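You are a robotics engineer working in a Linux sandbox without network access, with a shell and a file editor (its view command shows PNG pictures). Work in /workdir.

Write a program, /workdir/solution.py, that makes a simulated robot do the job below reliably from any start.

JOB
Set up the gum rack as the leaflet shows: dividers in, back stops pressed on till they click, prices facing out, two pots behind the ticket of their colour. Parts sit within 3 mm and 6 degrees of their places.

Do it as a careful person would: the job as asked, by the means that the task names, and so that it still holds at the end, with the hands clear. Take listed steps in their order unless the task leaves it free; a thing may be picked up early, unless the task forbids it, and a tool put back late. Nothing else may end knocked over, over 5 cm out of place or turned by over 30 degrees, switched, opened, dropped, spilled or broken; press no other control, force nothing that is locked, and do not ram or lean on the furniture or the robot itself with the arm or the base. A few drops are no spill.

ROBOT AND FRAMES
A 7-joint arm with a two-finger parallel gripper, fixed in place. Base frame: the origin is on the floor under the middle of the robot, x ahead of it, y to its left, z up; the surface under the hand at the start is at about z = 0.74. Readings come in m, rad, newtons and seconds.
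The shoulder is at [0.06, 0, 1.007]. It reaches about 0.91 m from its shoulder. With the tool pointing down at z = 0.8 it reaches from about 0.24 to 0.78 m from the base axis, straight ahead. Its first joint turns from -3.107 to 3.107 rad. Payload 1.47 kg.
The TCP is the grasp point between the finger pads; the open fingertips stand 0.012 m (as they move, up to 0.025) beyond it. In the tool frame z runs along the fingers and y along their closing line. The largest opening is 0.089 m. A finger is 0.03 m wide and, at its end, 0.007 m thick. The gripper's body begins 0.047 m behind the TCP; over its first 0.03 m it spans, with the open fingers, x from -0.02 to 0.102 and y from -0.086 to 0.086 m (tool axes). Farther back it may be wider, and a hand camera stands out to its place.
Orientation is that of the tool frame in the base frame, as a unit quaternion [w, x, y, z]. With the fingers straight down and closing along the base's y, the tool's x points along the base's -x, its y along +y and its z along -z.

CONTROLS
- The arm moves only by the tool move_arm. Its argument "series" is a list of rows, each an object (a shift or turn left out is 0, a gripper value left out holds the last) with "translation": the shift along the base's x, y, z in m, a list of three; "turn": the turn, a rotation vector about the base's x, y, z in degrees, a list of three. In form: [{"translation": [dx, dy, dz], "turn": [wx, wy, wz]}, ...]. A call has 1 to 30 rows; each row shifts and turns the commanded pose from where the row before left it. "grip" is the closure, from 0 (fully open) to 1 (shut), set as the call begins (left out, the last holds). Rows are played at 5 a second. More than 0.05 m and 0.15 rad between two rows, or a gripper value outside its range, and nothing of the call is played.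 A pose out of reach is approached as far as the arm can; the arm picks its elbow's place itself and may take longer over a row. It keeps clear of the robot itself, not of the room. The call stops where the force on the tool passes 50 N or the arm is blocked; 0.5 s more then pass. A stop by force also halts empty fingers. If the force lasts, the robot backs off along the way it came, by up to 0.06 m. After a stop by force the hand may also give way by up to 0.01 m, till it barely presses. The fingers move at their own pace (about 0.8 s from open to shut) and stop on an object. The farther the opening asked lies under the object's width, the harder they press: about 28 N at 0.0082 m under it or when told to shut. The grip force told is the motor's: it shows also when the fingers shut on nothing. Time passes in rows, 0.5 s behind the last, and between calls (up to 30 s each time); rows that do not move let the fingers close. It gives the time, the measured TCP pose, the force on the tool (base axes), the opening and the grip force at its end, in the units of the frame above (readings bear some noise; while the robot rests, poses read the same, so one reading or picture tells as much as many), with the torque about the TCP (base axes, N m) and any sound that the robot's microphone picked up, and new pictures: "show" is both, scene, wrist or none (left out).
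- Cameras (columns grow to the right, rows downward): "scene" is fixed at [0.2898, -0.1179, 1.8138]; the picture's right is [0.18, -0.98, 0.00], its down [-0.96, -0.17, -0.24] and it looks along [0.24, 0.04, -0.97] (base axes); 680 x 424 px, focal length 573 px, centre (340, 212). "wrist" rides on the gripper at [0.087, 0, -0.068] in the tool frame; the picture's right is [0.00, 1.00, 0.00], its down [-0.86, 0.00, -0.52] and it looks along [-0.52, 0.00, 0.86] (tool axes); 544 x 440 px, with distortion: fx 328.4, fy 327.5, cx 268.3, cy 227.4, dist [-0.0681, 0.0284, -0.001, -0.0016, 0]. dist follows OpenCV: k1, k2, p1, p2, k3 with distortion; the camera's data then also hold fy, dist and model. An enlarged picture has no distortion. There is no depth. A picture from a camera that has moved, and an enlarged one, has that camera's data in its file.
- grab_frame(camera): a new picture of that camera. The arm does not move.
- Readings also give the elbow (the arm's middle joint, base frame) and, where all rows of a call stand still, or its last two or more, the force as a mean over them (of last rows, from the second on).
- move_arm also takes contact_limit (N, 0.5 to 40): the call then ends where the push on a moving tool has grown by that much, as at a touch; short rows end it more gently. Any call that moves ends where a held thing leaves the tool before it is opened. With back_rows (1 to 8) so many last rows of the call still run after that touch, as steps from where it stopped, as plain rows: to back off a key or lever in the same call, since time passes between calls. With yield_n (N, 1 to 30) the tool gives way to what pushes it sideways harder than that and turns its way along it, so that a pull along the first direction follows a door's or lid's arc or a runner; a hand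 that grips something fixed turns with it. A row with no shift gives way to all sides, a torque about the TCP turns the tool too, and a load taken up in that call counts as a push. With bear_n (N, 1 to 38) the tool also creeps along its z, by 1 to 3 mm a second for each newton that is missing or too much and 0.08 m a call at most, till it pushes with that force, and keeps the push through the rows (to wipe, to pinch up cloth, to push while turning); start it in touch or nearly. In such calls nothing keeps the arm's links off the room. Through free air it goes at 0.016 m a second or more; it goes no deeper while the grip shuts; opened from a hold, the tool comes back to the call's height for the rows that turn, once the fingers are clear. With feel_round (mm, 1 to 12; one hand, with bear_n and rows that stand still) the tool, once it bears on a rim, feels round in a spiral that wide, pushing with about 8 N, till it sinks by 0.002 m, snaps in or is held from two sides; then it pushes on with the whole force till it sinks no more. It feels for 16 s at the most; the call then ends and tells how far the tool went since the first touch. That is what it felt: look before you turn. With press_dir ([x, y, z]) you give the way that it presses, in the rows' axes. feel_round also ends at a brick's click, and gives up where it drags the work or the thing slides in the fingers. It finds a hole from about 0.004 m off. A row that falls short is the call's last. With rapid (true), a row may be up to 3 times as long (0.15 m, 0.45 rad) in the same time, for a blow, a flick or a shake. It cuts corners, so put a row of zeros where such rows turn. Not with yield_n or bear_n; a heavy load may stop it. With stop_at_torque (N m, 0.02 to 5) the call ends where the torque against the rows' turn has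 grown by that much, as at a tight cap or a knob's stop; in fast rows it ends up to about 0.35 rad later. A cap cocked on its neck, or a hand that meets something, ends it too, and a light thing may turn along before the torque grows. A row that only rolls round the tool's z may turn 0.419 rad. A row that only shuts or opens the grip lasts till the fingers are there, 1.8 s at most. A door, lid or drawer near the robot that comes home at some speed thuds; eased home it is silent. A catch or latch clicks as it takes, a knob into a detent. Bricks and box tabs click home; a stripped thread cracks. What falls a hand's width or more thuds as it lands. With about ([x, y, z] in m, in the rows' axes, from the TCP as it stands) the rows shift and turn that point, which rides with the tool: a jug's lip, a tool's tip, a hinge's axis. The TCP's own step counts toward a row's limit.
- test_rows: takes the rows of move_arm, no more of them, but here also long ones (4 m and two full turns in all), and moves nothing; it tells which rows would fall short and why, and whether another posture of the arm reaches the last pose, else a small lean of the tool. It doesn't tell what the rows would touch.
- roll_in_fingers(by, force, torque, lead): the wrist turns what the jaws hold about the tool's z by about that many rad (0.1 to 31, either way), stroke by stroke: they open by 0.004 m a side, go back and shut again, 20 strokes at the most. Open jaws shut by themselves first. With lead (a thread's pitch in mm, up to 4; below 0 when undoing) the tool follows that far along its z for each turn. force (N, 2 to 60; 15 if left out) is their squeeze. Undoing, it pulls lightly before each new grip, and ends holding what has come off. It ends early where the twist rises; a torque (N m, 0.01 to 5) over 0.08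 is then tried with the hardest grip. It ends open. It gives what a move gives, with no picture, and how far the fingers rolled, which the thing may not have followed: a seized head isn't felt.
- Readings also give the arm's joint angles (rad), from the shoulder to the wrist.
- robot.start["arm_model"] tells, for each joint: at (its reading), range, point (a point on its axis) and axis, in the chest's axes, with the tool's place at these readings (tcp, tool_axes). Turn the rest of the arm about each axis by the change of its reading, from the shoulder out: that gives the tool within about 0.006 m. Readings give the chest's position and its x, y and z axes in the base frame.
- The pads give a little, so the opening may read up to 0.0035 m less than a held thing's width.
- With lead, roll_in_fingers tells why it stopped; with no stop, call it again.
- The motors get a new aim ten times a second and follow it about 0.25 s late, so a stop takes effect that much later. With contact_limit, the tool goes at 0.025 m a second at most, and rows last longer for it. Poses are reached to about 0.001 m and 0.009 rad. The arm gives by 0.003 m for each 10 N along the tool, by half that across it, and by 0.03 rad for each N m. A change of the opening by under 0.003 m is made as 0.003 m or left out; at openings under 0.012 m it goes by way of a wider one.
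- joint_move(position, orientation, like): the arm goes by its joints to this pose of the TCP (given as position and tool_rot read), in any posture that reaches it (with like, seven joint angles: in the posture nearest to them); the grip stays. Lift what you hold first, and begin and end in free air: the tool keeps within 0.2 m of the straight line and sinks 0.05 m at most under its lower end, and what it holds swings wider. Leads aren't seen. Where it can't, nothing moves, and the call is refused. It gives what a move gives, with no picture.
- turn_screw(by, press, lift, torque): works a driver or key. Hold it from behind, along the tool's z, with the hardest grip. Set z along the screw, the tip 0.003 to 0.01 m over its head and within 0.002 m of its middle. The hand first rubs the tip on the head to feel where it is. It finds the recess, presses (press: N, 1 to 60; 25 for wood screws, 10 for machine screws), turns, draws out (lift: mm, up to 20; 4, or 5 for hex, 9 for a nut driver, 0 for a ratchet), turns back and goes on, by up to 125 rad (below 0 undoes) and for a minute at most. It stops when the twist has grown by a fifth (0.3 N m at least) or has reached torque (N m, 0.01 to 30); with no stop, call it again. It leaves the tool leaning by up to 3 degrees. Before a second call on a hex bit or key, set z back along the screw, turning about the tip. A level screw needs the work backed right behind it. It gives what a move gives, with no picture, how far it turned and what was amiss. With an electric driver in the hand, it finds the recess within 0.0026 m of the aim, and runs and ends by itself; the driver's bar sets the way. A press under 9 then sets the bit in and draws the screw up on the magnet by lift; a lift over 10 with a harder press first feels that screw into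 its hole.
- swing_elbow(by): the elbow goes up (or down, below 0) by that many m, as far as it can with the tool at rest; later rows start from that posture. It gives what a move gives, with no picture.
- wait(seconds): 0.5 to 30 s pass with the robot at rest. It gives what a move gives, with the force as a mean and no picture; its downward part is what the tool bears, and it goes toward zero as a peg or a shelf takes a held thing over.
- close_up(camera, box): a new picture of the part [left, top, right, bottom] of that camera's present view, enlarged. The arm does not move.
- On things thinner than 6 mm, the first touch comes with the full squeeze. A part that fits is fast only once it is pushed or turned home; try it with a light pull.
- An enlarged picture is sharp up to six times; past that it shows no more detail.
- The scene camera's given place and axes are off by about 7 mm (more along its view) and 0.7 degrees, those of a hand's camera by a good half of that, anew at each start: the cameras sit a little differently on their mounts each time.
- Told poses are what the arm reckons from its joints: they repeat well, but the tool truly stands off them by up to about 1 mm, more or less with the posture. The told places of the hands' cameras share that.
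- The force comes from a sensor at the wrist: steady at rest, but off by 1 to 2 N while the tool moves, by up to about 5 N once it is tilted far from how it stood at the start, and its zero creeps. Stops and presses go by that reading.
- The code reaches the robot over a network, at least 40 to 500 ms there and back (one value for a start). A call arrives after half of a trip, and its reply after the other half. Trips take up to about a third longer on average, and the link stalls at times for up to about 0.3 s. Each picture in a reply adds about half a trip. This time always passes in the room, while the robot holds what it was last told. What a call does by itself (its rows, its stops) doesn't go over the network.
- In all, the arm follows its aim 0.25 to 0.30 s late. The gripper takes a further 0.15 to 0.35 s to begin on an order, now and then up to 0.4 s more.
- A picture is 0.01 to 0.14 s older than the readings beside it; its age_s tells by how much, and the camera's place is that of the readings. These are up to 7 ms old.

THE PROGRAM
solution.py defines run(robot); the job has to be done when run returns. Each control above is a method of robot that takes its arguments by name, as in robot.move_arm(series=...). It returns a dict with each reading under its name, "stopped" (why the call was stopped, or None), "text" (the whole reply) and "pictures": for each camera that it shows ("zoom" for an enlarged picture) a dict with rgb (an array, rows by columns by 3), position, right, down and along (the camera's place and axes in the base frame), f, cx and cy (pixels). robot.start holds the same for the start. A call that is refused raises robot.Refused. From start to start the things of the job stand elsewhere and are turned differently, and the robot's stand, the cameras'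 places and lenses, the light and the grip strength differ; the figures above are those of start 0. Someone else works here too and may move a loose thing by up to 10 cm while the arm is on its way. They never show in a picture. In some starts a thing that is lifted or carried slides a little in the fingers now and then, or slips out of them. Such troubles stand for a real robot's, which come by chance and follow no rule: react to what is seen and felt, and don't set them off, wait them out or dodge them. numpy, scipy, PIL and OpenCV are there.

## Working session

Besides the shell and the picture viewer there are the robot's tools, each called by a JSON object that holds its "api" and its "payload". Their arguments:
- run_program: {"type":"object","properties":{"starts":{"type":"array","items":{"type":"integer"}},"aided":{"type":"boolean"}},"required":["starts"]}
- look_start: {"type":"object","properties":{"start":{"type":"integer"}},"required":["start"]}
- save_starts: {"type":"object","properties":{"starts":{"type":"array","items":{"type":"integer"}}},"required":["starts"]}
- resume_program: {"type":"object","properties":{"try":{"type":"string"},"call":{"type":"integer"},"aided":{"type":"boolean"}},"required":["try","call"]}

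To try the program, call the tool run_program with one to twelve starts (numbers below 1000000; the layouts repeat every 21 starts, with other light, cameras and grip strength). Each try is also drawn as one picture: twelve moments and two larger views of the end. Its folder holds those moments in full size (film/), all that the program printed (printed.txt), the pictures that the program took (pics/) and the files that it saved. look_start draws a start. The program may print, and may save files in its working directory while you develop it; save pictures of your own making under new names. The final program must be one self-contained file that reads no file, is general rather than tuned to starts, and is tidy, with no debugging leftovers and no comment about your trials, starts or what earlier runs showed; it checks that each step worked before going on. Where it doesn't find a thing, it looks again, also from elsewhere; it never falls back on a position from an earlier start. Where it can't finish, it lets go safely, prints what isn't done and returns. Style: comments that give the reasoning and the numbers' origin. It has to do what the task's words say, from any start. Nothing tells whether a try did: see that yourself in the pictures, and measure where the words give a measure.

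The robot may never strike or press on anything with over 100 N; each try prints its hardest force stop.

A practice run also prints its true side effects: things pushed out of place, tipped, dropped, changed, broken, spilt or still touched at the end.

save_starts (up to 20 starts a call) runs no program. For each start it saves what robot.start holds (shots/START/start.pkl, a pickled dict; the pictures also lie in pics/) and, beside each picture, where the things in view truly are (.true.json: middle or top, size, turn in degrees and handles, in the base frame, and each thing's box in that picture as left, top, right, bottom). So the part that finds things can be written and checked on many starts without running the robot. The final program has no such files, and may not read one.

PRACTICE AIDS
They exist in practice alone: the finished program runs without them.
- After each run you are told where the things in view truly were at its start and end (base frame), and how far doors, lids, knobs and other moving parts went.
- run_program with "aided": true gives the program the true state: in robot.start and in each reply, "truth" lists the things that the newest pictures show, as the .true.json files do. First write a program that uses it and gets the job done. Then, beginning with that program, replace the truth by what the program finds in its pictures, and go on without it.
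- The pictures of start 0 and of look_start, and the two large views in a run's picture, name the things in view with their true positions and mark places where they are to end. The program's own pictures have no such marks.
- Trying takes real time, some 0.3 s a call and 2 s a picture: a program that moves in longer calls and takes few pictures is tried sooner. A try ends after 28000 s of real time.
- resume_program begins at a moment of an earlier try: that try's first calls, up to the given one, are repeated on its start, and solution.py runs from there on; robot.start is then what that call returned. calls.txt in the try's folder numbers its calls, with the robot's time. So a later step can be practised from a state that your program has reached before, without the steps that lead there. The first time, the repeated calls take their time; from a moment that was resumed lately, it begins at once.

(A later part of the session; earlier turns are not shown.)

```bash
cd /workdir && cat dev/p6_job.py | head -480
```

```text
# ---------------------------------------------------------------- planning a move

MOST_LEAN = 76 * DEG            # beyond this the wrist comes down on the table
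PUSHING = Grip(np.eye(4), np.zeros(3), 0.023, 0.025, True)
DRAGGING = Grip(np.eye(4), np.zeros(3), 0.0, 0.0, True)


@dataclass(eq=False)
class Pick:
    """A grip on a part that stands or lies at a pose."""
    part: np.ndarray
    grip: Grip
    cost: float = 0.0


@functools.cache
def hand_shape(opening):
    return finger_shape(opening) + HAND_BODY


def lean_cost(tool):
    """Upright is best; leaning, the camera had better be on the high side."""
    lean = lean_of(tool)
    return lean + lean ** 2 + 0.2 * (tool[2, 0] < -0.02)


class Planner:
    """Chooses how to grip a part, and where to take it with that grip. `misses` are the tool's
    poses in earlier attempts that came to nothing."""

    def __init__(self, scene, kind, part, goal, misses=()):
        self.scene, self.arm, self.kind, self.part = scene, scene.arm, kind, part
        self.goal, self.misses, self.bare = goal, misses, []
        self.clutter, self.itself = Clutter(scene.pieces()), Clutter(bodies(kind.shape))
        for name in ("pick_strain", "goal_strain", "onward_strain"):
            setattr(self, name, functools.cache(getattr(self, name)))

    def strain(self, tool, grip, load=None):
        """Like Arm.strain, for gripping or letting go here, with the way in and out."""
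        arm, load = self.arm, moved(self.kind.shape, inv(grip.tool)) if load is None else load
        shut, wide = hand_shape(grip.width + 2 * MM), hand_shape(grip.opening)
        if heights(shut, tool)[0] < arm.level + (-1.5 if grip.by_tips else 1) * MM:
            return np.inf
        way = [backed(tool, HOVER * k / 3) for k in range(4)]
        way += [raised(backed(tool), k * 0.025) for k in (1, 2, 3)]
        room = np.inf
        for shape, place in [(shut, tool)] + [(wide, place) for place in way]:
            room = min(room, self.clutter.room(shape, place) + 1.5 * MM)    # it is drawn too large
            if room < 0:
                return np.inf
        return (arm.strain(tool, load) + 0.3 * arm.strain(backed(tool), [])
                + 2 * shortfall(room, 5 * MM))

    def pick_strain(self, pick):
        grip, tool = pick.grip, gripping(pick.part, pick.grip)
        if (self.itself.room(hand_shape(grip.width + 2 * MM), grip.tool) < 0
                or self.itself.room(hand_shape(grip.opening), inv(pick.part) @ tool) < 0):
            return np.inf
        return self.strain(tool, grip) + 2 * self.tried(tool)

    def goal_strain(self, goal, grip):
        tool = self.scene.pose_of(goal) @ grip.tool
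        if not goal.is_wall():
            return self.strain(tool, grip)
        if abs(grip.tool[2, 1]) < 0.9:      # one finger has to be at the part's foot
            return np.inf
        shift = PUSH_IN * self.scene.seat(goal)[:3, 1]
        grip = replace(grip, opening=grip.width + 10 * MM)
        return max(self.strain(tool, grip), self.strain(pose(shift) @ tool, grip, []))

    def tried(self, tool):
        return sum(apart(tool, miss) < 0.015 and norm(step_between(tool, miss)[3:]) < 20 * DEG
                   for miss in self.misses)

    def picks(self, part, grips):
        """Those of the grips that come from above, with the jaws not too far from level."""
        found, tools = [], np.array([grip.tool for grip in grips])
        for twin in self.kind.twins:
            for grip, tool in zip(grips, part @ twin @ tools):
                slope = abs(tool[2, 1])
                if -tool[2, 2] > np.cos(MOST_LEAN) and slope < (np.sin(SLIGHT) if grip.roll else 0.75):
                    turn = wrap(heading_of(tool) - self.arm.azimuth(tool[:3, 3]))
                    cost = grip.cost + lean_cost(tool) * (1 + 3 * grip.by_tips) + 0.05 * abs(turn)
                    found.append(Pick(part @ twin, grip, cost))
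        return found

    def straight_in(self, part):
        """(cost, pick): the easiest pick with which the part can go to its goal, or None."""
        def strain(pick):
            there = self.goal_strain(self.goal, pick.grip)
            return there if there == np.inf else there + self.pick_strain(pick)

        picks = self.picks(part, [grip for grip in self.kind.grips if grip.seats])
        return easiest([(pick.cost + lean_cost(pick.grip.tool), pick) for pick in picks], strain)

    def way_up(self, part):
        """(cost, (tool, shift)) for pushing the foot of a flat part that leans on something
        towards that prop, until it is steep enough to be gripped by its faces."""
        along, _, up = part[:3, :3].T
        if not is_flat(self.kind) or abs(along[2]) > 0.1 or not 0.35 < up[2] < 0.95:
            return np.inf, None
        foot = flat(*part[:2, 3], heights(self.kind.shape, part)[0], np.arctan2(-up[0], up[1]))
        x, y, z = apply(inv(foot), self.clutter.points).T
        ahead = (np.abs(x) < 0.02) & (y > 0) & (y < 0.05) & (z > 3 * MM) & (z < 0.04)
        free = np.where(ahead, y - z / np.tan(STEEP * DEG) - 2 * MM, np.inf)
        if free.min() == np.inf or z[free.argmin()] < 0.018:    # over a low prop it would tip
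            return np.inf, None
        facing = np.eye(4) if along @ foot[:3, 0] > 0 else HALF_TURN
        steep = foot @ flat(0, free.min()) @ tipped(x=STEEP - 90) @ facing
        # The fingers, 30 mm wide, start on the ground 8 mm short of the part.
        start = (0, -0.025, finger_reach(PUSHING.opening) + MM)
        shift = (free.min() + 8 * MM) * foot[:3, 1]
        cost, tool = easiest(
            [(0, foot @ hand(start, side * np.pi / 2)) for side in (-1, 1)],
            lambda tool: np.inf if self.tried(tool) else
            max(self.strain(tool, PUSHING, []), self.strain(pose(shift) @ tool, PUSHING, [])))
        cost += 0 if tool is None else self.straight_in(steep)[0]
        return cost, (tool, shift) if cost < np.inf else None

    def rests(self):
        """(cost, goals) for each attitude in which the part may be set down and gripped anew.
        Upright is best; the last resort is to lay it on open ground as it lies."""
        kind = self.kind
        size = norm(corners_of(kind.shape) - middle_of(kind.shape), axis=1).max()
        self.bare = self.scene.bare_spots(self.part[:3, 3], size + 0.012)
        turns = [(0, np.eye(4)), (12, pose(axes=settled(kind.shape, self.part)[:3, :3]))]
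        walls = []
        if is_flat(kind):
            # One that lies is leant on something. One that is the wrong way up is let fall on
            # its back, so that a ticket shows its label.
            walls = [(1, [goal for holder in (DIVIDERS, PRICES, THE_DECK)
                          for goal in leaning_places(holder, turn)])
                     for turn in (np.eye(4), HALF_TURN)]
            turns += [(6, tipped(x=-25) @ tipped(y=angle))
                      for angle in ((90, 180, 270) if is_ticket(kind) else [180])]
        else:
            # Let go from such a tilt, half of what topples them, they rock back on to their feet.
            tilt = 10 if is_pot(kind) else 20
            turns += [(0.6, tipped(*turn)) for turn in ((tilt, 0), (-tilt, 0), (0, tilt), (0, -tilt))]
        return walls + [(cost, [Goal(None, spot @ tipped(z=yaw), resting(kind.shape, turn))
                                for spot in self.bare for yaw in range(0, 360, 30)])
                        for cost, turn in turns if self.bare]

    def best_goal(self, grip, goals):
        """(cost, goal): the best of these places to leave the part with this grip."""
        options = []
        for goal in goals:
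            place = self.scene.pose_of(goal)
            out, top = place[:2, 3] - self.arm.shoulder[:2], place[:2, 2] * (not goal.is_wall())
            if apart(place, self.part) > 0.015 or np.abs(place - self.part)[:3, 2].max() > 0.3:
                # The next grip will come from the part's top, which had better face the robot.
                options.append((0.5 * apart(place, self.part) + 0.8 * (top @ unit(out) + norm(top)),
                                goal))

        def strain(goal):
            onward = self.onward_strain(goal)
            return onward if onward == np.inf else onward + self.goal_strain(goal, grip)

        return easiest(options, strain)

    def onward_strain(self, goal):
        """The strain of getting hold of the part again there."""
        seat = self.scene.seat(goal)
        if not goal.is_wall():
            return min(2.0, max(self.arm.strain(seat @ hand((0, 0, 0.05), heading), [])
                                for heading in (0, np.pi)))
        if self.clutter.room(self.kind.shape, raised(seat @ goal.rest, 2 * MM)) < 1.5 * MM:
            return np.inf
        steep = flat(0, -7 * MM) @ tipped(x=STEEP - ASLANT) @ pose(axes=goal.rest[:3, :3])
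        return self.straight_in(seat @ steep)[0]

    def by_way_of_rest(self, held=None):
        """(pick, goal) for setting the part down in a better way; `held` if it is in hand."""
        rests = self.rests()
        best_goal = functools.cache(lambda grip, rest: self.best_goal(grip, rests[rest][1]))
        options = [(pick.cost + cost + lean_cost(goals[0].rest @ pick.grip.tool), (pick, rest))
                   for pick in ([held] if held else self.picks(self.part, self.kind.grips))
                   for rest, (cost, goals) in enumerate(rests)
                   if lean_of(goals[0].rest @ pick.grip.tool) < MOST_LEAN]

        def strain(option):
            pick, rest = option
            first = 0.0 if held else self.pick_strain(pick)
            return first if first == np.inf else first + best_goal(pick.grip, rest)[0]

        cost, option = easiest(options, strain)
        log("  by rest", cost, len(options), option and option[1])  #DBG
        return (option[0], best_goal(option[0].grip, option[1])[1]) if option else (None, None)

    def touching(self, tool):
        """The pose, lowered until the shut fingers meet the part."""
        while (self.itself.room(hand_shape(0.0), inv(self.part) @ tool) > MM
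               and tool[2, 3] > self.arm.level):
            tool = raised(tool, -MM)
        return tool

    def way_out(self):
        """(tool, shift) for dragging a part that is hemmed in or too far off, or None."""
        arm, shape, part = self.arm, self.kind.shape, self.part
        middle, top = apply(part, middle_of(shape)), heights(shape, part)[1]
        own = [np.arctan2(axis[1], axis[0]) + turn
               for axis in part[:3, :3].T if abs(axis[2]) < 0.7 for turn in (0, np.pi)]
        ways = []
        for angle, length in itertools.product([*own, *ALL_ROUND], (0.02, 0.04, 0.08, 0.12)):
            shift = length * np.array([np.cos(angle), np.sin(angle), 0])
            rooms = [min(self.clutter.room(shape, place, 0.03), arm.clearance(place, shape, hand=False))
                     for place in (pose(shift * t) @ part for t in np.linspace(0, 1, 13))]
            if min(rooms) > min(rooms[0], 3 * MM) - MM:
                onward = min((apart(pose(middle + shift), spot) for spot in self.bare), default=1)
                tight = shortfall(rooms[-1], 0.03) + np.mean([shortfall(room, 0.01) for room in rooms])
                ways.append((2 * tight + 6 * onward, shift))
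        spots = [middle + x * MM * part[:3, 0] for x in ((0, -50, 50) if self.kind is A_DIVIDER else [0])]
        tools = []
        for spot, turn, lean in itertools.product(spots, np.arange(-90, 91, 15) * DEG, np.arange(0, 46, 15) * DEG):
            tool = self.touching(hand((*spot[:2], top), arm.azimuth(spot) + turn, lean)
                                 @ flat(0, 0, -finger_reach(0) - 0.02))
            # Pressed high up, a part that leans would tip over its prop.
            high = apply(tool, (0, 0, finger_reach(0)))[2] - spot[2]
            tools.append((lean + 0.1 * abs(turn) + 5 * norm(spot - middle) + 100 * high, tool))
        return easiest(
            [(one + other + self.tried(tool), (tool, shift)) for one, tool in tools for other, shift in ways],
            lambda option: max(self.strain(pose(option[1] * t) @ option[0], DRAGGING, [])
                               for t in (0, 0.5, 1)))[1]


# ---------------------------------------------------------------- the job

class Job:
    """Takes the parts and puts them in, one by one."""

    def __init__(self, robot):
        self.arm = Arm(robot)
        self.scene = Scene(self.arm)
        self.kind = None            # of the part that is being worked on
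        self.goal = None            # its place in the rack
        self.misses = []            # the tool's poses in attempts since it was last in hand
        self.traces = []            # goals at which it may be, the likeliest first
        self.last = None            # its last known pose, once it has been handled
        self.grip = None            # while it is held
        self.held = None            # its pose in the tool frame, as last measured ...
        self.anchor = None          # ... and as the pads hold it, by all that is known

    def hold(self, held):
        self.held, self.arm.load = held, moved(self.kind.shape, held)

    # ---- taking a part

    def approach(self, tool):
        if not self.arm.creep(tool):
            self.arm.follow([backed(self.arm.tool, 0.02)])
            raise Trouble("the hand met something on its way down")

    def take(self, pick):
        arm, kind, grip = self.arm, self.kind, pick.grip
        log("take", kind.name, pick.part, "grip", grip.tool, grip.width * 1e3, grip.roll / DEG, "lean", lean_of(pick.part @ grip.tool) / DEG)  #DBG
        arm.grip(grip.opening)
        hover = backed(gripping(pick.part, grip))
        arm.travel(hover)
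        self.misses.append(gripping(pick.part, grip))
        self.approach(hover)
        foot = (*apply(pick.part, grip.pinch)[:2], heights(kind.shape, pick.part)[0])
        rocks = is_flat(kind) and abs(pick.part[2, 1]) < 0.2
        spread = (2 * MM, 2 * MM, 0.4 * MM, 0.03 if rocks else 0.002, 0.002, 0.05)
        part, agreement = measure([arm.look()], kind.shape, pick.part, spread, 4 * MM,
                                  self.scene.pieces(), about=hand(foot, heading_of(hover)))
        log("  hover", part, untwist(inv(pick.part) @ part) * 1e3, agreement)  #DBG
        dbg_cmp(kind, part)  #DBG
        if agreement < 0.55:
            raise Trouble(f"the {kind.name} is not where it was")
        goal = gripping(part, grip)
        arm.follow([backed(goal)])
        if not grip.by_tips:
            self.approach(goal)
        elif not arm.creep(goal, 3 * MM):       # the ground may be felt a little early
            goal = raised(goal, np.clip(arm.tool[2, 3] + MM - goal[2, 3], 0, 3 * MM))
        if np.abs(step_between(arm.tool, goal) / GRID).max() > 0.7:
            arm.creep(goal)
        log("  at grasp", step_between(arm.tool, goal) * 1e3, arm.joints)  #DBG
        if np.abs(step_between(arm.tool, goal) / GRID).max() > 3:
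            raise Trouble(f"the hand does not get to the {kind.name}")
        self.traces, self.last = [Goal(None, flat(*foot), pose(-np.array(foot)) @ part)], part
        arm.grip(0)
        log("  gripped", arm.opening * 1e3)  #DBG
        if not -4 * MM < arm.opening - grip.width < 2.5 * MM or arm.opening < 2 * MM:
            self.let_go(grip.opening)
            raise Trouble(f"the fingers did not close on the {kind.name}")
        # The pads centre the part and turn it flat; along them it stays as it stood.
        pads = pose(apply(inv(grip.tool), grip.pinch))
        off = untwist(inv(pads) @ inv(arm.tool) @ part @ grip.tool @ pads)
        self.grip, arm.load_width = grip, grip.width
        self.anchor = pads @ twist(off * (1, 0, 1, 0, 1, 0)) @ inv(pads) @ inv(grip.tool)
        self.hold(self.anchor)
        self.lift()
        arm.headroom, self.misses = HEADROOM, []

    def lift(self):
        """Draws the part out gently, lest the deck or a stand come up with it. A touch is
        also reported where a push ends, so only a pull counts."""
        arm = self.arm
        goal = arm.within_reach(raised(arm.tool, 0.02), 2 * MM)
        for _ in range(4):
            free = arm.creep(goal)
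            log("  lifted", arm.opening * 1e3, arm.stopped, arm.force)  #DBG
            if free:
                return
            if arm.force[2] < -TOUCH:
                break
        self.let_go()
        raise Trouble(f"the {self.kind.name} is stuck")

    def let_go(self, opening=None):
        arm = self.arm
        self.grip, arm.load = None, []
        arm.grip(arm.opening + WIDER * MM if opening is None else opening)
        arm.follow([backed(arm.tool)], 0.012)
        arm.follow([arm.aloft(arm.tool)])
        arm.grip(FULL_OPENING)

    # ---- putting it in

    def foot(self, goal):
        """The frame at the held part's foot, which is to meet the goal's seat."""
        return self.arm.tool @ self.held @ inv(goal.rest)

    def height(self, goal):
        return self.foot(goal)[2, 3] - self.scene.seat(goal)[2, 3]

    def over(self, goal, height):
        """The tool's pose with the part this high over its goal."""
        return raised(self.scene.pose_of(goal), height) @ inv(self.held)

    def held_pose(self, views):
        """(pose, agreement) of the part in the fingers. The pads hold it centred and flat, but
        it can slide and tip between them. One camera hardly tells depth, so the depth that
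        is known is kept until the picture speaks against it."""
        kind, tool, covers = self.kind, self.arm.tool, self.scene.pieces()
        start = tool @ self.anchor
        about = pose(apply(start, self.grip.pinch), hand((0, 0, 0), heading_of(tool))[:3, :3])

        def fitted(guess, spread=(MM, 0.3 * MM, 0.4 * MM, 0.002, 0.006, 0.005), slack=2 * MM):
            return measure(views, kind.shape, guess, spread, slack, covers, about,
                           swell=0.15 * MM * is_flat(kind))

        part, agreement = fitted(start)
        shift = untwist(inv(about) @ part @ inv(start) @ about)
        log("  held", shift * 1e3, agreement)  #DBG
        in_place = (np.abs(shift[::2]) < (1.5 * MM, 1.5 * MM, 0.025)).all()
        if in_place and agreement > 0.85:
            return part, agreement
        # Things slide down rather than sideways, and slide or tip a little rather than far.
        best = agreement + 0.06 if in_place else 0.0
        changes = [(slide, 0) for slide in (0, 4, 8, 12, 16)]
        changes += [(4, side * tip) for tip in range(6, 91, 6) for side in (-1, 1)]
        for slide, tip in changes:
            if tip and best > 0.75:
                break
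            guess = about @ flat(0, 0, slide * MM) @ tipped(y=tip) @ inv(about) @ start
            slid, _ = fitted(guess, (MM, FIXED, 5 * MM, FIXED, 0.04, FIXED), (4 if tip else 3) * MM)
            other, its_agreement = fitted(slid)
            if its_agreement > max(best, 0.7 if tip else 0.55):
                best, self.anchor = its_agreement + 0.02, inv(tool) @ slid
                part, agreement = other, its_agreement
                log("  SLID", untwist(inv(about) @ part @ inv(start) @ about) * 1e3, agreement)  #DBG
        return part, agreement

    def see_held(self, goal):
        """Measures the part in the fingers. Returns the views, or None if it is not made out."""
        arm = self.arm
        if self.grip.by_tips:       # held like that, it cannot slide without falling
            return None
        aim = apply(self.foot(goal), (0, 0, 0.02)) + 0.025 * arm.tool[:3, 0]
        views = [arm.look(), arm.look(3, aim)]
        for view in views:
            view.in_hand = finger_shape(arm.opening)
        dbg_dump(self.kind, views, self.anchor, arm, self.scene, self.grip)  #DBG
        part, agreement = self.held_pose(views)
        dbg_cmp(self.kind, part)  #DBG
        if agreement < 0.55:
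            arm.play([STILL])       # the opening tells whether it is still there
            return None
        self.hold(inv(arm.tool) @ part)
        for view in views:
            view.in_hand += arm.load
        return views

    def carry(self, goal):
        """Carries the part high over its goal, following the holder if that has been moved."""
        for _ in range(4):
            planned = self.over(goal, 0)
            self.arm.travel(planned)
            views = self.see_held(goal)
            if norm(step_between(planned, self.over(goal, 0))[3:]) > 12 * DEG:
                raise Trouble(f"the {self.kind.name} has tipped in the fingers")
            if goal.fit is None:
                return
            if views is None:
                raise Trouble(f"the {self.kind.name} cannot be made out in the fingers")
            if not self.scene.see(goal.holder, views[:1]):
                log("DECK MOVED?")  #DBG
                self.scene.visit(goal.holder)
            elif apart(planned, self.over(goal, 0)) < 8 * MM:
                return
        raise Trouble(f"the {goal.holder.name} cannot be made out under the hand")

    def line_up(self, goal, seat):
        """Steps the arm on its grid until the part's marks are over their places. Tilting
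        by one step moves the part's foot by about half a millimetre, which fills the gaps."""
        arm, play = self.arm, np.array(goal.fit.play) * MM
        marks = np.array(goal.fit.marks) * MM
        marks = np.vstack([marks, marks + (0, 0, 12 * MM)])
        near = np.insert(list(itertools.product((-1, 0, 1), repeat=5)), 2, 0, axis=1)
        for _ in range(8):
            exact = step_between(arm.tool, seat @ goal.rest @ inv(self.held)) * (1, 1, 0, 1, 1, 1)
            steps = np.vstack([STILL, (np.round(exact / GRID) + near) * GRID])
            points = apply(self.foot(goal), marks)
            after = points + steps[:, None, :3] + np.cross(steps[:, None, 3:], points - arm.tool[:3, 3])
            miss = np.abs(apply(inv(seat), after) - marks)[..., :2] / play
            costs = miss.max(axis=(1, 2)) + 5 * norm(steps[:, 3:] - exact[3:], axis=1)
            log("  line", costs[0], costs.min(), steps[costs.argmin()] / GRID)  #DBG
            if costs[0] < max(0.45, costs.min() + 0.1):
                return
            arm.follow([stepped(arm.tool, steps[costs.argmin()])])

    def lower(self, goal, depth):
        """Lowers the part until it touches, slowly where a touch is to be expected."""
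        for height, pace in ((depth - 3 * MM, 1.5 * MM), (4 * MM, 4 * MM), (-8 * MM, 1.5 * MM)):
            if not self.arm.creep(raised(self.arm.tool, height - self.height(goal)), pace):
                break
        log("  down", self.height(goal) * 1e3, self.arm.stopped, untwist(inv(self.scene.seat(goal)) @ self.foot(goal)) * 1e3)  #DBG

    def press(self, goal):
        """Presses a back stop on, no harder than it takes to make it click. The arm gives
        outwards by a third of what it gives upwards, so for a straight push it aims inwards."""
        arm = self.arm
        way = unit(arm.drawn_in(pose((*arm.tool[:2, 3], -1)), 0.3)[:3, 3] - (*arm.tool[:2, 3], 0))
        for force in (12, 20, 28, 34, 38, 38):
            arm.play([STILL] * 5, bear_n=force, press_dir=way.tolist())
            log("  pressed", self.height(goal) * 1e3, force, arm.sounds)  #DBG
            if self.clicked():
                return

    def clicked(self):
        return self.kind is A_STOP and "snap" in self.arm.sounds

    def insert(self, goal):
        """Puts the part into the deck. Where it catches it is measured afresh, and then felt in."""
        arm, depth = self.arm, goal.fit.depth * MM
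        for attempt, aside in enumerate(np.array([0, 0, 0.9, -0.9, 0]) * MM):
            self.carry(goal)
            free = arm.creep(self.over(goal, depth + 4 * MM))
            views = self.see_held(goal)
            if (free and views and self.scene.see(goal.holder, views, 0.4)
                    and self.height(goal) > depth + 2 * MM):
                self.line_up(goal, self.scene.seat(goal) @ flat(0, aside))
                self.lower(goal, depth)
                caught = self.height(goal) - depth
                if caught > -4 * MM and not is_pot(self.kind):
                    if caught < 6 * MM:     # it stands on the rim, which tells how deep it is held
                        self.anchor = inv(arm.tool) @ raised(arm.tool @ self.held, -caught)
                        self.hold(self.anchor)
                    if attempt:
                        arm.play([STILL] * 5, bear_n=8, feel_round=3, press_dir=[0, 0, -1])
                        log("  felt", self.height(goal) * 1e3, arm.stopped, untwist(inv(self.scene.seat(goal)) @ self.foot(goal)) * 1e3)  #DBG
                if self.kind is A_STOP:
                    if self.height(goal) < depth - 2 * MM:
                        self.press(goal)
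                elif self.height(goal) < 8 * MM:
                    return
            if self.clicked():
                return
            self.lift()
        raise Trouble(f"the {self.kind.name} does not go in")

    def put(self, goal):
        arm = self.arm
        log("put", goal.holder and goal.holder.name, self.scene.pose_of(goal), "lean", lean_of(self.over(goal, 0)) / DEG)  #DBG
        self.traces = [goal] + self.traces[-1:]
        if goal.fit is None:
```

```bash
cd /workdir && sed -n 480,670p dev/p6_job.py
```

```text
        if goal.fit is None:
            self.carry(goal)
            if arm.creep(self.over(goal, 0.02)):
                self.see_held(goal)
                self.lower(goal, 0.012)
            dbg_shot(arm, "rest")  #DBG
        else:
            self.insert(goal)
        self.traces, self.last = [goal], arm.tool @ self.held
        arm.headroom = max(HEADROOM, heights(self.kind.shape, self.last)[1] - arm.level + 0.012)
        if goal.is_wall():
            self.stand_up(goal)
        else:
            self.let_go()

    def stand_up(self, goal):
        """Drops the flat part against its wall, and pushes its foot in with the lower finger."""
        arm, inwards = self.arm, self.scene.seat(goal)[:3, 1]
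        end = pose(PUSH_IN * inwards) @ self.over(goal, 0)
        self.grip, arm.load = None, []
        arm.grip(arm.opening + 10 * MM)
        arm.follow([raised(arm.tool, 3 * MM)])      # opening has pressed that finger on the table
        dbg_shot(arm, "dropped")  #DBG
        arm.creep(raised(end, arm.tool[2, 3] - end[2, 3]), 2 * MM)
        dbg_shot(arm, "stood")  #DBG
        self.let_go(arm.opening)

    def shove(self, part, tool, shift, grip):
        """Moves a part without gripping it: pushes it along the ground, or drags it with the
        shut fingertips pressed lightly on it."""
        arm = self.arm
        log("DRAG" if grip is DRAGGING else "PUSH", self.kind.name, tool, shift * 1e3)  #DBG
        arm.grip(grip.opening)
        arm.travel(tool)
        self.misses.append(tool)
        self.approach(raised(tool, 0.012))
        self.traces, self.last = [], pose(shift) @ part
        touched = not arm.creep(raised(tool, -(2 if grip is PUSHING else 15) * MM), 1.5 * MM)
        if grip is PUSHING:
            arm.follow([raised(arm.tool, 2 * MM * touched)])
            arm.creep(pose(shift) @ raised(tool, arm.tool[2, 3] - tool[2, 3]), 2 * MM)
            dbg_shot(arm, "push")  #DBG
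            arm.follow([pose(-5 * MM * unit(shift)) @ arm.tool], 2 * MM)
        elif touched:
            count = min(30, int(norm(shift) / (2 * MM)))
            arm.play([np.r_[shift / count, 0, 0, 0]] * count, bear_n=3, press_dir=[0, 0, -1])
            dbg_shot(arm, "drag")  #DBG
        arm.follow([raised(arm.tool, 0.01)], 3 * MM)
        arm.follow([arm.aloft(arm.tool)])
        arm.grip(FULL_OPENING)

    def set_aside(self):
        """Frees the hand by setting the held part down at a safe place."""
        part, grip = self.arm.tool @ self.held, replace(self.grip, tool=inv(self.held))
        _, goal = Planner(self.scene, self.kind, part, self.goal).by_way_of_rest(Pick(part, grip))
        if goal is None:
            raise Trouble(f"there is no place to set the {self.kind.name} down")
        self.put(goal)

    def note_slip(self):
        """A part that falls at a place where it was meant to be may well have landed there.
        It may also stand higher than anything else, up to a divider's length."""
        self.last = self.arm.tool @ self.held
        log("TROUBLE SLIP", self.kind.name, self.last, self.arm.sounds)  #DBG
        print("slip", self.kind.name, self.last[:3, 3].round(3), self.arm.sounds)  #DBG
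        self.traces = [goal for goal in self.traces if apart(self.scene.pose_of(goal), self.last) < 0.03]
        self.arm.headroom = 0.18
        self.let_go()

    # ---- a step

    def find(self):
        """The pose of the part that is being worked on, or else of a fresh one."""
        scene, kind, part = self.scene, self.kind, None
        if self.last is None:
            with contextlib.suppress(Trouble):
                goal = scene.locate(kind)
                part = scene.pose_of(goal)
                scene.forget(kind, part)
                part = scene.confirm(kind, goal) if is_ticket(kind) else part
        for goal in self.traces:
            if part is None and tilt_of(scene.pose_of(goal)) < SLIGHT:
                part = scene.confirm(kind, goal)
        if part is None:
            part = scene.hunt(kind, None if self.last is None else self.last[:3, 3])
            log("FOUND", kind.name, part)  #DBG
            dbg_cmp(kind, part)  #DBG
            self.traces, self.last = [], part
        scene.forget(kind, part)
        self.arm.headroom = max(HEADROOM, heights(kind.shape, part)[1] - self.arm.level + 0.012)
        return part

    def is_seated(self, part, goal):
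        """The job allows 3 mm and 6 degrees; 0.6 mm is left for the error of measuring."""
        marks = np.array(goal.fit.marks) * MM
        miss = min(norm(apply(part @ twin, marks) - apply(self.scene.seat(goal), marks), axis=1).max()
                   for twin in self.kind.twins)
        log("  seated?", miss * 1e3, tilt_of(part) / DEG)  #DBG
        return miss < 2.4 * MM and tilt_of(part) < 6 * DEG

    def advance(self, part):
        """Puts the part in, or else does what brings that nearer."""
        planner = Planner(self.scene, self.kind, part, self.goal, self.misses)
        pick, target = planner.straight_in(part)[1], self.goal
        if pick is None:
            if push := planner.way_up(part)[1]:
                return self.shove(part, *push, PUSHING)
            pick, target = planner.by_way_of_rest()
        # After three attempts in vain, a fallen part is shifted for a fresh start.
        if pick is None or self.last is not None and len(self.misses) % 4 == 3:
            if drag := planner.way_out():
                return self.shove(part, *drag, DRAGGING)
        if pick is None:
            raise Trouble(f"there is no way to move the {self.kind.name}")
        if target.is_wall():
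            self.scene.visit(target.holder)
        self.take(pick)
        dbg_drop(self, self.goal)  #DBG
        self.put(target)

    def fit_part(self, kind, goal, check=False):
        """Works on one part until it is seen in its place. With `check` it should be there."""
        arm, scene, reason = self.arm, self.scene, "it does not stay in its place"
        self.kind, self.goal, self.traces, self.last = kind, goal, [], None
        self.misses, arm.sounds = [], ""
        if check:
            self.traces, self.last = [goal], scene.pose_of(goal)
            scene.forget(kind, self.last)
        for _ in range(20):
            try:
                if self.grip and self.clicked():
                    self.let_go()
                if self.grip:
                    self.set_aside()
                part = scene.pose_of(goal) if self.clicked() else self.find()
                if self.clicked() if kind is A_STOP else self.is_seated(part, goal):
                    scene.inside[THE_DECK].append((kind.shape, inv(scene.frame(THE_DECK)) @ part))
                    log("DONE", kind.name, untwist(inv(self.scene.seat(goal)) @ part) * 1e3)  #DBG
                    dbg_seat(kind, goal.seat)  #DBG
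                    return
                self.advance(part)
            except Slipped:
                self.note_slip()
            except (Trouble, arm.robot.Refused) as trouble:
                log("TROUBLE", trouble)  #DBG
                reason = trouble
        raise Trouble(reason)

    def get_ready(self):
        """Calibrates the camera, finds everything, and returns the leaflet's steps."""
        arm, scene = self.arm, self.scene
        arm.sit_up(arm.outlook(arm.azimuth(arm.tool[:3, 3])))
        fingers = scene.see_fingers()
        lanes = scene.read_leaflet(scene.survey())
        if not any(scene.calibrate(fingers) for _ in range(3)):
            raise Trouble("the camera cannot be calibrated on the deck")
        return steps_for(lanes)

    def give_up(self):
        """Leaves the hand empty and clear of everything."""
        arm = self.arm
        for _ in range(2):
            with contextlib.suppress(Trouble, arm.robot.Refused):
                if self.grip:
                    self.set_aside()
        if self.grip:
            with contextlib.suppress(Slipped):
                arm.creep(raised(arm.tool, arm.level - heights(self.kind.shape, arm.tool @ self.held)[0]))
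            self.let_go()
        arm.follow([arm.aloft(arm.tool)])


def run(robot):
    dbg_start(robot)  #DBG
    job, to_do = Job(robot), None
    try:
        steps = job.get_ready()
        steps = dbg_steps(steps)  #DBG
        # What merely stands in the deck can be nudged by later parts, so it is checked again.
        to_do = [(kind, goal, False) for kind, goal in steps]
        to_do += [(kind, goal, True) for kind, goal in steps if is_ticket(kind) or is_pot(kind)]
        while to_do:
            job.fit_part(*to_do[0])
            del to_do[0]
        print("The rack is set up.")
    except (Trouble, robot.Refused) as trouble:
        job.give_up()
        names = [kind.name for kind, _, check in to_do or () if check == to_do[0][2]]
        print(f"Not done: {', '.join(names) or 'the whole rack'} ({trouble}).")
```

```bash
cd /workdir && cat dev/p4_parts.py
```

```text
# ---------------------------------------------------------------- the parts

HALF_TURN = tipped(z=180)
ALL_ROUND = np.arange(0, 360, 12) * DEG
FIXED = 1e-5                    # the spread of what is known
WIDER = 14                      # mm; the jaws open this much wider than the part
SLIGHT = 8 * DEG                # a part that leans less than this counts as upright
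# A flat part that lies is stood up against a low wall: laid over its edge at the first slope
# (degrees), and its foot pushed in until it has the second. At 85 it would rock back.
ASLANT, STEEP, PUSH_IN = 33, 78, 27.5 * MM
HOVER = 45 * MM                 # from this far back the hand makes straight for a part


@dataclass(eq=False)
class Sought:
    """A thing that stands on the table (see Plan.find). A stand has slots for a part."""
    name: str
    count: int
    shape: list
    colour: int
    size: float
    height: float
    turns: np.ndarray
    slots: list = ()
    part: list = ()


@dataclass
class Fit:
    """How a part's foot enters its place, in millimetres."""
    depth: float        # from this height over the place it can catch
    marks: list         # points that have to meet the place ...
    play: tuple         # ... within so much along x and y


@dataclass(eq=False)
class Goal:
    """A place for a part."""
    holder: Sought      # the deck or a stand; None for the bare table
    seat: np.ndarray    # an upright frame at the part's foot, in the holder's frame
    rest: np.ndarray    # the part's pose in that frame
    fit: Fit = None     # if the part is to go in, and not merely to be set down

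    def is_wall(self):
        return self.holder is not None and self.fit is None


@dataclass(eq=False)
class Grip:
    """A way to hold a part."""
    tool: np.ndarray    # the tool's pose and ...
    pinch: np.ndarray   # ... the point between the pads, in the part's frame
    width: float
    opening: float      # on the way in and out
    by_tips: bool       # whether only the fingers' very tips get hold
    roll: float = 0.0   # by this much the part is rocked as the pads close
    seats: bool = False     # whether the part can go on the deck like this
    cost: float = 0.0


@dataclass(eq=False)
class Kind:
    """A kind of part."""
    name: str
    shape: list
    colour: int
    source: Sought      # the part itself, or the stand that it comes in
    twins: list         # the turns that leave it as it was
    fit: Fit
    grips: list


def grips(point, axis, width, leans=(1, 0), rolls=(0,), wider=WIDER, cost=0.0, by_tips=False):
    """The grips from all round at a point (mm), closing along an axis of the part. Those
    within `leans` (degrees from straight above) can seat it."""
    across = {"x": tipped(z=90), "y": np.eye(4), "z": tipped(x=90)}[axis]
    point, reach, found = np.array(point) * MM, finger_reach(width * MM), []
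    for heading, lean, roll in itertools.product((0, np.pi), range(-180, 180, 5), rolls):
        turn = across @ hand((0, 0, 0), heading, lean * DEG)
        pad = (0, 0, reach - 10 * MM)
        if by_tips:     # the part lies flat, so the tips just skim the table, nearly level
            pad = (14 * MM * np.sign(round(turn[1, 0] * turn[1, 2], 3)), 0, reach - 0.7 * MM)
            if abs(turn[1, 2]) < np.cos(11 * DEG):
                continue
        # A slant takes up room along some 50 mm of the fingers.
        opening = min((width + wider + 50 * abs(roll) * DEG) * MM, FULL_OPENING)
        found.append(Grip(pose(point) @ turn @ inv(pose(pad)), point, width * MM, opening, by_tips,
                          roll * DEG, leans[0] <= lean <= leans[1], cost + 6 * abs(roll) * DEG))
    return found


def edge_grips(point, axis, width, cost=0.0):
    """Grips by the edges of a flat part that lies, also with the jaws barely wider."""
    return (grips(point, axis, width, wider=10, cost=cost, by_tips=True)
            + grips(point, axis, width, wider=5, cost=cost + 0.5, by_tips=True))


def gripping(part, grip):
    """The tool's pose for taking a part. One that leans a little is set straight by the pads."""
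    tool = part @ grip.tool
    slope = np.arcsin(tool[2, 1])
    if abs(slope) > SLIGHT:
        return tool
    about = hand(apply(part, grip.pinch), heading_of(tool))
    return about @ twist([0, 0, 0, slope + grip.roll, 0, 0]) @ inv(about) @ tool


def backed(tool, by=HOVER):
    return tool @ flat(0, 0, -by)


def resting(shape, turn):
    """The pose in which the turned shape rests on the origin."""
    x, y, _ = apply(turn, middle_of(shape))
    return flat(-x, -y, -heights(shape, turn)[0]) @ turn


def settled(shape, part):
    """The pose, turned about the part's middle until the nearest large face is down."""
    hull = ConvexHull(apply(part, corners_of(shape)))
    sides = hull.points[hull.simplices[:, 1:]] - hull.points[hull.simplices[:, :1]]
    areas = norm(np.cross(sides[:, 0], sides[:, 1]), axis=1) / 2
    normals = hull.equations[areas > 30 * MM ** 2, :3]
    turn = Rotation.align_vectors([(0, 0, -1)], [normals[normals[:, 2].argmin()]])[0].as_matrix()
    middle = apply(part, middle_of(shape))
    return pose(middle, turn) @ pose(-middle) @ part


THE_DECK = Sought("deck", 1, DECK, DARK, 0.2, 0.012, ALL_ROUND)
DIVIDERS = Sought("divider stand", 1, DIVIDER_STAND, WOOD, 0.15, 0.022, ALL_ROUND[:15],
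                  DIVIDER_SLOTS, DIVIDER)
PRICES = Sought("ticket stand", 1, TICKET_STAND, WOOD, 0.09, 0.022, ALL_ROUND[:15],
                TICKET_SLOTS, TICKETS[OTHER])
STOPS = Sought("back stop", 3, BACK_STOP, ORANGE, 0.05, 0.03, ALL_ROUND)

# A flat part can rock by about 6 degrees in its stand, which gains 20 mm of reach. The high
# grips and those that cannot seat a part are for picking it up after a fall.
ROCKING = range(-6, 7, 2)
A_DIVIDER = Kind(
    "divider", DIVIDER, WHITE, DIVIDERS, [np.eye(4), HALF_TURN],
    Fit(RAIL_TOP - SEAT, [(-83, 0, 0), (83, 0, 0)], (0.8, 0.6)),
    grips((0, 0, 32), "y", 4, (-10, 40), ROCKING) + grips((0, 0, 38), "y", 4, (25, 40), ROCKING)
    + grips((0, 0, 40), "y", 4, (-10, 40), cost=0.8)
    + grips((0, 0, 46), "y", 4, (-5, 5), wider=8, cost=3)
    + [grip for x in (0, 35, 62) for grip in edge_grips((x, 0, 21.9), "z", 43.7, x / 100)])
A_STOP = Kind(
    "back stop", BACK_STOP, ORANGE, STOPS, [np.eye(4)],
    Fit(STUD_TOP - SEAT, [(0, -7, 0), (0, 12, 0)], (0.6, 0.55)),
    grips((0, -18, 48), "y", 5, (0, 10)) + grips((0, -18, 48), "x", 44)
    + [grip for pinch in (((0, -18, 53), "y", 5), ((-11, -18, 50), "y", 5), ((11, -18, 50), "y", 5),
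                          ((0, -2, 19), "x", 44), ((0, -10, 12), "x", 44), ((0, 10, 5.5), "z", 11),
                          ((-11, -18, 31), "z", 62), ((11, -18, 31), "z", 62))
       for grip in grips(*pinch, rolls=range(-20, 21, 10))])
TICKET_GRIPS = (grips((0, 0, 36), "y", 4, (-10, 40), ROCKING)
                + grips((0, 0, 41), "y", 4, (25, 40), ROCKING)
                + grips((0, 0, 42), "y", 4, (-10, 20), cost=0.8)
                + [grip for x in (-9, 9) for z in (15, 34) for grip in grips((x, 0, z), "y", 4)]
                + edge_grips((0, 0, 24), "x", 46) + edge_grips((0, 0, 24), "z", 48))
A_TICKET = {colour: Kind(f"{name} ticket", TICKETS[colour], colour, PRICES, [np.eye(4)],
                         Fit(RAIL_TOP - SEAT, [(-23, 0, 0), (23, 0, 0)], (0.7, 0.6)), TICKET_GRIPS)
            for colour, name in FLAVOURS.items()}
POT_GRIPS = (grips((0, 0, 75.5), "y", 34.6, (-10, 40)) + grips((0, 0, 32), "y", 50.5)
             + grips((0, 0, 40.2), "z", 80.4))
A_POT = {colour: Kind(f"{name} pot", POTS[colour], colour,
                      Sought(f"{name} pot", 2, POTS[colour], colour, 0.04, 0.06, [0]),
                      [tipped(z=angle) for angle in range(0, 360, 15)],
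                      Fit(62, [(0, 0, 0), (0, 0, 50)], (1.0, 2.0)), POT_GRIPS)
         for colour, name in FLAVOURS.items()}
ALL_SOUGHT = [THE_DECK, DIVIDERS, PRICES, STOPS] + [kind.source for kind in A_POT.values()]


def is_flat(kind):
    return bool(kind.source.slots)


def is_ticket(kind):
    return kind.source is PRICES


def is_pot(kind):
    return kind in A_POT.values()


def leaning_places(holder, turn):
    """Goals for holding a flat part aslant over a side of the deck or a stand, with 6 mm or
    more of it beyond that edge. The seat's y points into the side."""
    rest = flat(0, -33 * MM, 6 * MM) @ tipped(x=ASLANT - 90) @ turn
    goals = []
    for piece, yaw in itertools.product(bodies(holder.shape), range(0, 360, 90)):
        corners = apply(tipped(z=-yaw), piece.corners)
        low, high = corners.min(axis=0) - piece.radius, corners.max(axis=0) + piece.radius
        goals += [Goal(holder, tipped(z=yaw) @ flat(x, low[1]), rest)
                  for x in np.arange(low[0] + 0.025, high[0] - 0.025, 0.014) if high[2] > 0.02]
    return goals


def steps_for(lanes):
    """(kind, goal) in the leaflet's order; `lanes` are the flavours from the left."""
    def step(kind, x, y, yaw=0):
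        seat = flat(x * MM, y * MM, SEAT * MM, yaw * DEG)
        return kind, Goal(THE_DECK, seat, np.eye(4), kind.fit)

    pairs = list(zip(LANES, lanes))
    # Pots are turned so that the fingers open across the lane, where there is room.
    return ([step(A_DIVIDER, x, 2.5, 90) for x in NOTCHES]
            + [step(A_STOP, x, 53) for x in LANES]
            + [step(A_TICKET[colour], x, -87.5) for x, colour in pairs]
            + [step(A_POT[colour], x, y, 90) for y in (6, -45.8) for x, colour in pairs])


def grid(xs, ys, zs):
    return np.array(list(itertools.product(xs, ys, zs))) * MM


def shows_colour(view, kind, part):
    """Whether the part's colour shows on its top, which is never in the shade."""
    points = apply(part, edge_points(kind.shape, MM))
    top = points[points[:, 2] > points[:, 2].max() - 3 * MM]
    labels = view.labels_at((top + top.mean(axis=0)) / 2)
    return (labels == kind.colour).sum() > 0.6 * (labels != UNSEEN).sum()


def right_way_round(views, kind, ticket, covers):
    """A ticket's outline looks alike in eight ways; its white label tells them apart. Returns
    the pose that suits the views best, or None if they show neither face."""
    middle, face = middle_of(kind.shape), grid(range(-21, 22, 2), [0], range(3, 46, 2))
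    label = ((np.abs(face[:, 0]) < LABEL_HALF * MM)
             & (np.abs(2 * face[:, 2] / MM - LABEL_FOOT - LABEL_TOP) < LABEL_TOP - LABEL_FOOT))
    scored = []
    for flip, angle in itertools.product((np.eye(4), HALF_TURN), (0, 180, 90, 270)):
        twin, right = ticket @ pose(middle) @ tipped(y=angle) @ flip @ pose(-middle), []
        for view in views:
            towards = unit(apply(inv(twin), view.eye) - middle)[1]
            points = apply(twin, face + (0, 2 * MM * np.sign(towards), 0))
            labels = view.labels_at(points)
            # In the shade the blue ticket is as dull as the table, and the label as dark as the deck.
            plain = np.isin(labels, [kind.colour] + [TABLE] * (kind.colour == BLUEBERRY))
            seen = (plain | np.isin(labels, (WHITE, DARK, WOOD))) & (abs(towards) > 0.15)
            for piece in covers:
                seen &= ~piece.hides(points + 4 * MM * unit(view.eye - points), view.eye, MM)
            right += list((plain != (label & (towards < 0)))[seen])
        # A plain back tells nothing of up and down, so then the pose stays as it was given.
        if len(right) > 100:
            scored.append((np.mean(right) + 0.05 * (angle == 0), twin))
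    log("  ways", np.array([score for score, _ in scored]))  #DBG
    return max(scored, key=lambda item: item[0], default=(0, None))[1]
```

{"api": "run_program", "payload": {"starts": [63,64,66,67], "aided": true}}

```text
start 63: the program ran to its end; ended at 2267 s after 1111 calls; force stops 0; side effects: none; picture: runs/017_start63/film.png
truly, at the start (base frame, m): lane deck middle [0.49, -0.055, 0.752], turned -19.0 degrees; lane divider middle [0.587, 0.215, 0.772], turned -92.0 degrees; lane divider middle [0.586, 0.181, 0.772], turned -92.0 degrees; lane divider middle [0.585, 0.147, 0.772], turned -92.0 degrees; lane divider middle [0.584, 0.113, 0.772], turned -92.0 degrees; mint price ticket middle [0.606, 0.306, 0.774], turned -89.0 degrees; mint gum pot middle [0.728, -0.412, 0.78], turned -10.0 degrees; mint gum pot middle [0.51, -0.244, 0.78], turned -36.0 degrees; peach price ticket middle [0.654, 0.307, 0.774], turned -89.0 degrees; peach gum pot middle [0.626, -0.261, 0.78], turned 33.0 degrees; peach gum pot middle [0.439, -0.328, 0.78], turned -16.0 degrees; blueberry price ticket middle [0.558, 0.305, 0.774], turned -89.0 degrees; blueberry gum pot middle [0.555, -0.418, 0.78], turned 72.0 degrees; blueberry gum pot middle [0.521, -0.328, 0.78], turned 21.0 degrees; back stop middle [0.393, 0.305, 0.771], turned -84.0 degrees; back stop middle [0.758, 0.281, 0.771], turned -111.0 degrees
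truly, at the end (base frame, m): lane deck middle [0.49, -0.055, 0.752], turned -19.0 degrees; lane divider middle [0.579, -0.083, 0.773], turned -19.0 degrees; lane divider middle [0.52, -0.064, 0.773], turned 161.0 degrees; lane divider middle [0.462, -0.043, 0.773], turned -19.0 degrees; lane divider middle [0.403, -0.022, 0.773], turned 161.0 degrees; mint price ticket middle [0.606, 0.306, 0.774], turned -89.0 degrees; mint gum pot middle [0.728, -0.412, 0.78], turned -10.0 degrees; mint gum pot middle [0.51, -0.244, 0.78], turned -36.0 degrees; peach price ticket middle [0.654, 0.307, 0.774], turned -89.0 degrees; peach gum pot middle [0.626, -0.261, 0.78], turned 33.0 degrees; peach gum pot middle [0.439, -0.328, 0.78], turned -16.0 degrees; blueberry price ticket middle [0.558, 0.305, 0.774], turned -89.0 degrees; blueberry gum pot middle [0.555, -0.418, 0.78], turned 72.0 degrees; blueberry gum pot middle [0.521, -0.328, 0.78], turned 21.0 degrees; back stop middle [0.393, 0.305, 0.771], turned -84.0 degrees; back stop middle [0.758, 0.281, 0.771], turned -111.0 degrees
slip divider [0.486 0.04  0.844] thud
slip divider [0.613 0.063 0.779] thud
slip divider [0.508 0.03  0.844] thud
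slip divider [0.562 0.089 0.844] 
slip divider [0.582 0.043 0.844] thud
slip divider [0.643 0.063 0.749] thud
The rack is set up.

start 64: the program ran to its end; ended at 2678 s after 1019 calls; force stops 0; side effects: none; picture: runs/017_start64/film.png
truly, at the start (base frame, m): lane deck middle [0.462, -0.078, 0.752], turned -18.0 degrees; lane divider middle [0.553, 0.2, 0.772], turned -77.0 degrees; lane divider middle [0.561, 0.167, 0.772], turned -77.0 degrees; lane divider middle [0.568, 0.134, 0.772], turned -77.0 degrees; lane divider middle [0.576, 0.101, 0.772], turned -77.0 degrees; mint price ticket middle [0.567, 0.296, 0.774], turned -86.0 degrees; mint gum pot middle [0.719, -0.38, 0.78], turned 14.0 degrees; mint gum pot middle [0.64, -0.215, 0.78], turned -16.0 degrees; peach price ticket middle [0.615, 0.3, 0.774], turned -86.0 degrees; peach gum pot middle [0.621, -0.296, 0.78], turned 25.0 degrees; peach gum pot middle [0.579, -0.462, 0.78], turned 1.0 degrees; blueberry price ticket middle [0.519, 0.293, 0.774], turned -86.0 degrees; blueberry gum pot middle [0.605, -0.38, 0.78], turned 50.0 degrees; blueberry gum pot middle [0.434, -0.326, 0.78], turned 4.0 degrees; back stop middle [0.38, 0.246, 0.771], turned -77.0 degrees; back stop middle [0.762, 0.392, 0.771], turned -78.0 degrees
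truly, at the end (base frame, m): lane deck middle [0.462, -0.079, 0.752], turned -18.0 degrees; lane divider middle [0.373, -0.046, 0.773], turned 162.0 degrees; lane divider middle [0.538, 0.176, 0.772], turned -83.0 degrees; lane divider middle [0.583, 0.095, 0.762], turned -82.0 degrees; lane divider middle [0.616, 0.075, 0.742], turned -82.0 degrees; mint price ticket middle [0.563, 0.302, 0.774], turned -91.0 degrees; mint gum pot middle [0.719, -0.38, 0.78], turned 14.0 degrees; mint gum pot middle [0.64, -0.215, 0.78], turned -16.0 degrees; peach price ticket middle [0.611, 0.302, 0.774], turned -91.0 degrees; peach gum pot middle [0.621, -0.296, 0.78], turned 25.0 degrees; peach gum pot middle [0.579, -0.462, 0.78], turned 1.0 degrees; blueberry price ticket middle [0.512, 0.304, 0.774], turned -91.0 degrees; blueberry gum pot middle [0.605, -0.38, 0.78], turned 50.0 degrees; blueberry gum pot middle [0.434, -0.326, 0.78], turned 4.0 degrees; back stop middle [0.38, 0.246, 0.771], turned -77.0 degrees; back stop middle [0.762, 0.392, 0.771], turned -78.0 degrees
slip divider [0.527 0.094 0.845] thud
slip divider [0.484 0.002 0.844] thud
Not done: divider, divider, divider (the fingers did not close on the divider).

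start 66: the program ran to its end; ended at 873 s after 381 calls; force stops 0; side effects: none; picture: runs/017_start66/film.png
truly, at the start (base frame, m): lane deck middle [0.536, 0.022, 0.752], turned 171.0 degrees; lane divider middle [0.611, 0.273, 0.772], turned -87.0 degrees; lane divider middle [0.613, 0.239, 0.772], turned -87.0 degrees; lane divider middle [0.615, 0.205, 0.772], turned -87.0 degrees; lane divider middle [0.616, 0.171, 0.772], turned -87.0 degrees; mint price ticket middle [0.637, 0.374, 0.774], turned -94.0 degrees; mint gum pot middle [0.641, -0.403, 0.78], turned -22.0 degrees; mint gum pot middle [0.482, -0.14, 0.78], turned -34.0 degrees; peach price ticket middle [0.685, 0.371, 0.774], turned -94.0 degrees; peach gum pot middle [0.682, -0.184, 0.78], turned 2.0 degrees; peach gum pot middle [0.411, -0.269, 0.78], turned -33.0 degrees; blueberry price ticket middle [0.589, 0.377, 0.774], turned -94.0 degrees; blueberry gum pot middle [0.674, -0.305, 0.78], turned 53.0 degrees; blueberry gum pot middle [0.576, -0.224, 0.78], turned 32.0 degrees; back stop middle [0.496, 0.528, 0.771], turned -98.0 degrees; back stop middle [0.705, 0.492, 0.771], turned -103.0 degrees
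truly, at the end (base frame, m): lane deck middle [0.536, 0.022, 0.752], turned 171.0 degrees; lane divider middle [0.611, 0.273, 0.772], turned -87.0 degrees; lane divider middle [0.613, 0.239, 0.772], turned -87.0 degrees; lane divider middle [0.615, 0.205, 0.772], turned -87.0 degrees; lane divider middle [0.661, 0.121, 0.751], turned -99.0 degrees; mint price ticket middle [0.637, 0.374, 0.774], turned -94.0 degrees; mint gum pot middle [0.641, -0.403, 0.78], turned -22.0 degrees; mint gum pot middle [0.482, -0.14, 0.78], turned -34.0 degrees; peach price ticket middle [0.685, 0.371, 0.774], turned -94.0 degrees; peach gum pot middle [0.682, -0.184, 0.78], turned 2.0 degrees; peach gum pot middle [0.411, -0.269, 0.78], turned -33.0 degrees; blueberry price ticket middle [0.589, 0.377, 0.774], turned -94.0 degrees; blueberry gum pot middle [0.674, -0.305, 0.78], turned 53.0 degrees; blueberry gum pot middle [0.576, -0.224, 0.78], turned 32.0 degrees; back stop middle [0.496, 0.528, 0.771], turned -98.0 degrees; back stop middle [0.705, 0.492, 0.771], turned -103.0 degrees
slip divider [0.62  0.109 0.845] thud
Not done: divider, divider, divider, divider (there is no way to move the divider).

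start 67: the program ran to its end; ended at 1265 s after 538 calls; force stops 0; side effects: none; picture: runs/017_start67/film.png
truly, at the start (base frame, m): lane deck middle [0.528, -0.065, 0.752], turned 98.0 degrees; lane divider middle [0.583, 0.202, 0.772], turned -86.0 degrees; lane divider middle [0.585, 0.169, 0.772], turned -86.0 degrees; lane divider middle [0.588, 0.135, 0.772], turned -86.0 degrees; lane divider middle [0.591, 0.101, 0.772], turned -86.0 degrees; mint price ticket middle [0.529, 0.291, 0.774], turned -101.0 degrees; mint gum pot middle [0.527, -0.533, 0.78], turned -81.0 degrees; mint gum pot middle [0.472, -0.242, 0.78], turned -2.0 degrees; peach price ticket middle [0.577, 0.281, 0.774], turned -101.0 degrees; peach gum pot middle [0.694, -0.234, 0.78], turned -4.0 degrees; peach gum pot middle [0.554, -0.457, 0.78], turned 5.0 degrees; blueberry price ticket middle [0.482, 0.3, 0.774], turned -101.0 degrees; blueberry gum pot middle [0.613, -0.38, 0.78], turned 75.0 degrees; blueberry gum pot middle [0.529, -0.348, 0.78], turned 20.0 degrees; back stop middle [0.388, 0.36, 0.771], turned -110.0 degrees; back stop middle [0.65, 0.406, 0.771], turned -76.0 degrees
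truly, at the end (base frame, m): lane deck middle [0.531, -0.067, 0.752], turned 97.0 degrees; lane divider middle [0.582, 0.21, 0.772], turned -85.0 degrees; lane divider middle [0.585, 0.176, 0.772], turned -85.0 degrees; lane divider middle [0.588, 0.142, 0.772], turned -85.0 degrees; lane divider middle [0.636, 0.084, 0.755], turned 95.0 degrees; mint price ticket middle [0.529, 0.291, 0.774], turned -101.0 degrees; mint gum pot middle [0.527, -0.533, 0.78], turned -81.0 degrees; mint gum pot middle [0.472, -0.242, 0.78], turned -2.0 degrees; peach price ticket middle [0.577, 0.281, 0.774], turned -101.0 degrees; peach gum pot middle [0.694, -0.234, 0.78], turned -4.0 degrees; peach gum pot middle [0.554, -0.457, 0.78], turned 5.0 degrees; blueberry price ticket middle [0.482, 0.3, 0.774], turned -101.0 degrees; blueberry gum pot middle [0.613, -0.38, 0.78], turned 75.0 degrees; blueberry gum pot middle [0.529, -0.348, 0.78], turned 20.0 degrees; back stop middle [0.388, 0.36, 0.771], turned -110.0 degrees; back stop middle [0.65, 0.406, 0.771], turned -76.0 degrees
slip divider [0.574 0.025 0.845] thud
Not done: divider, divider, divider, divider (the hand met something on its way down).
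```

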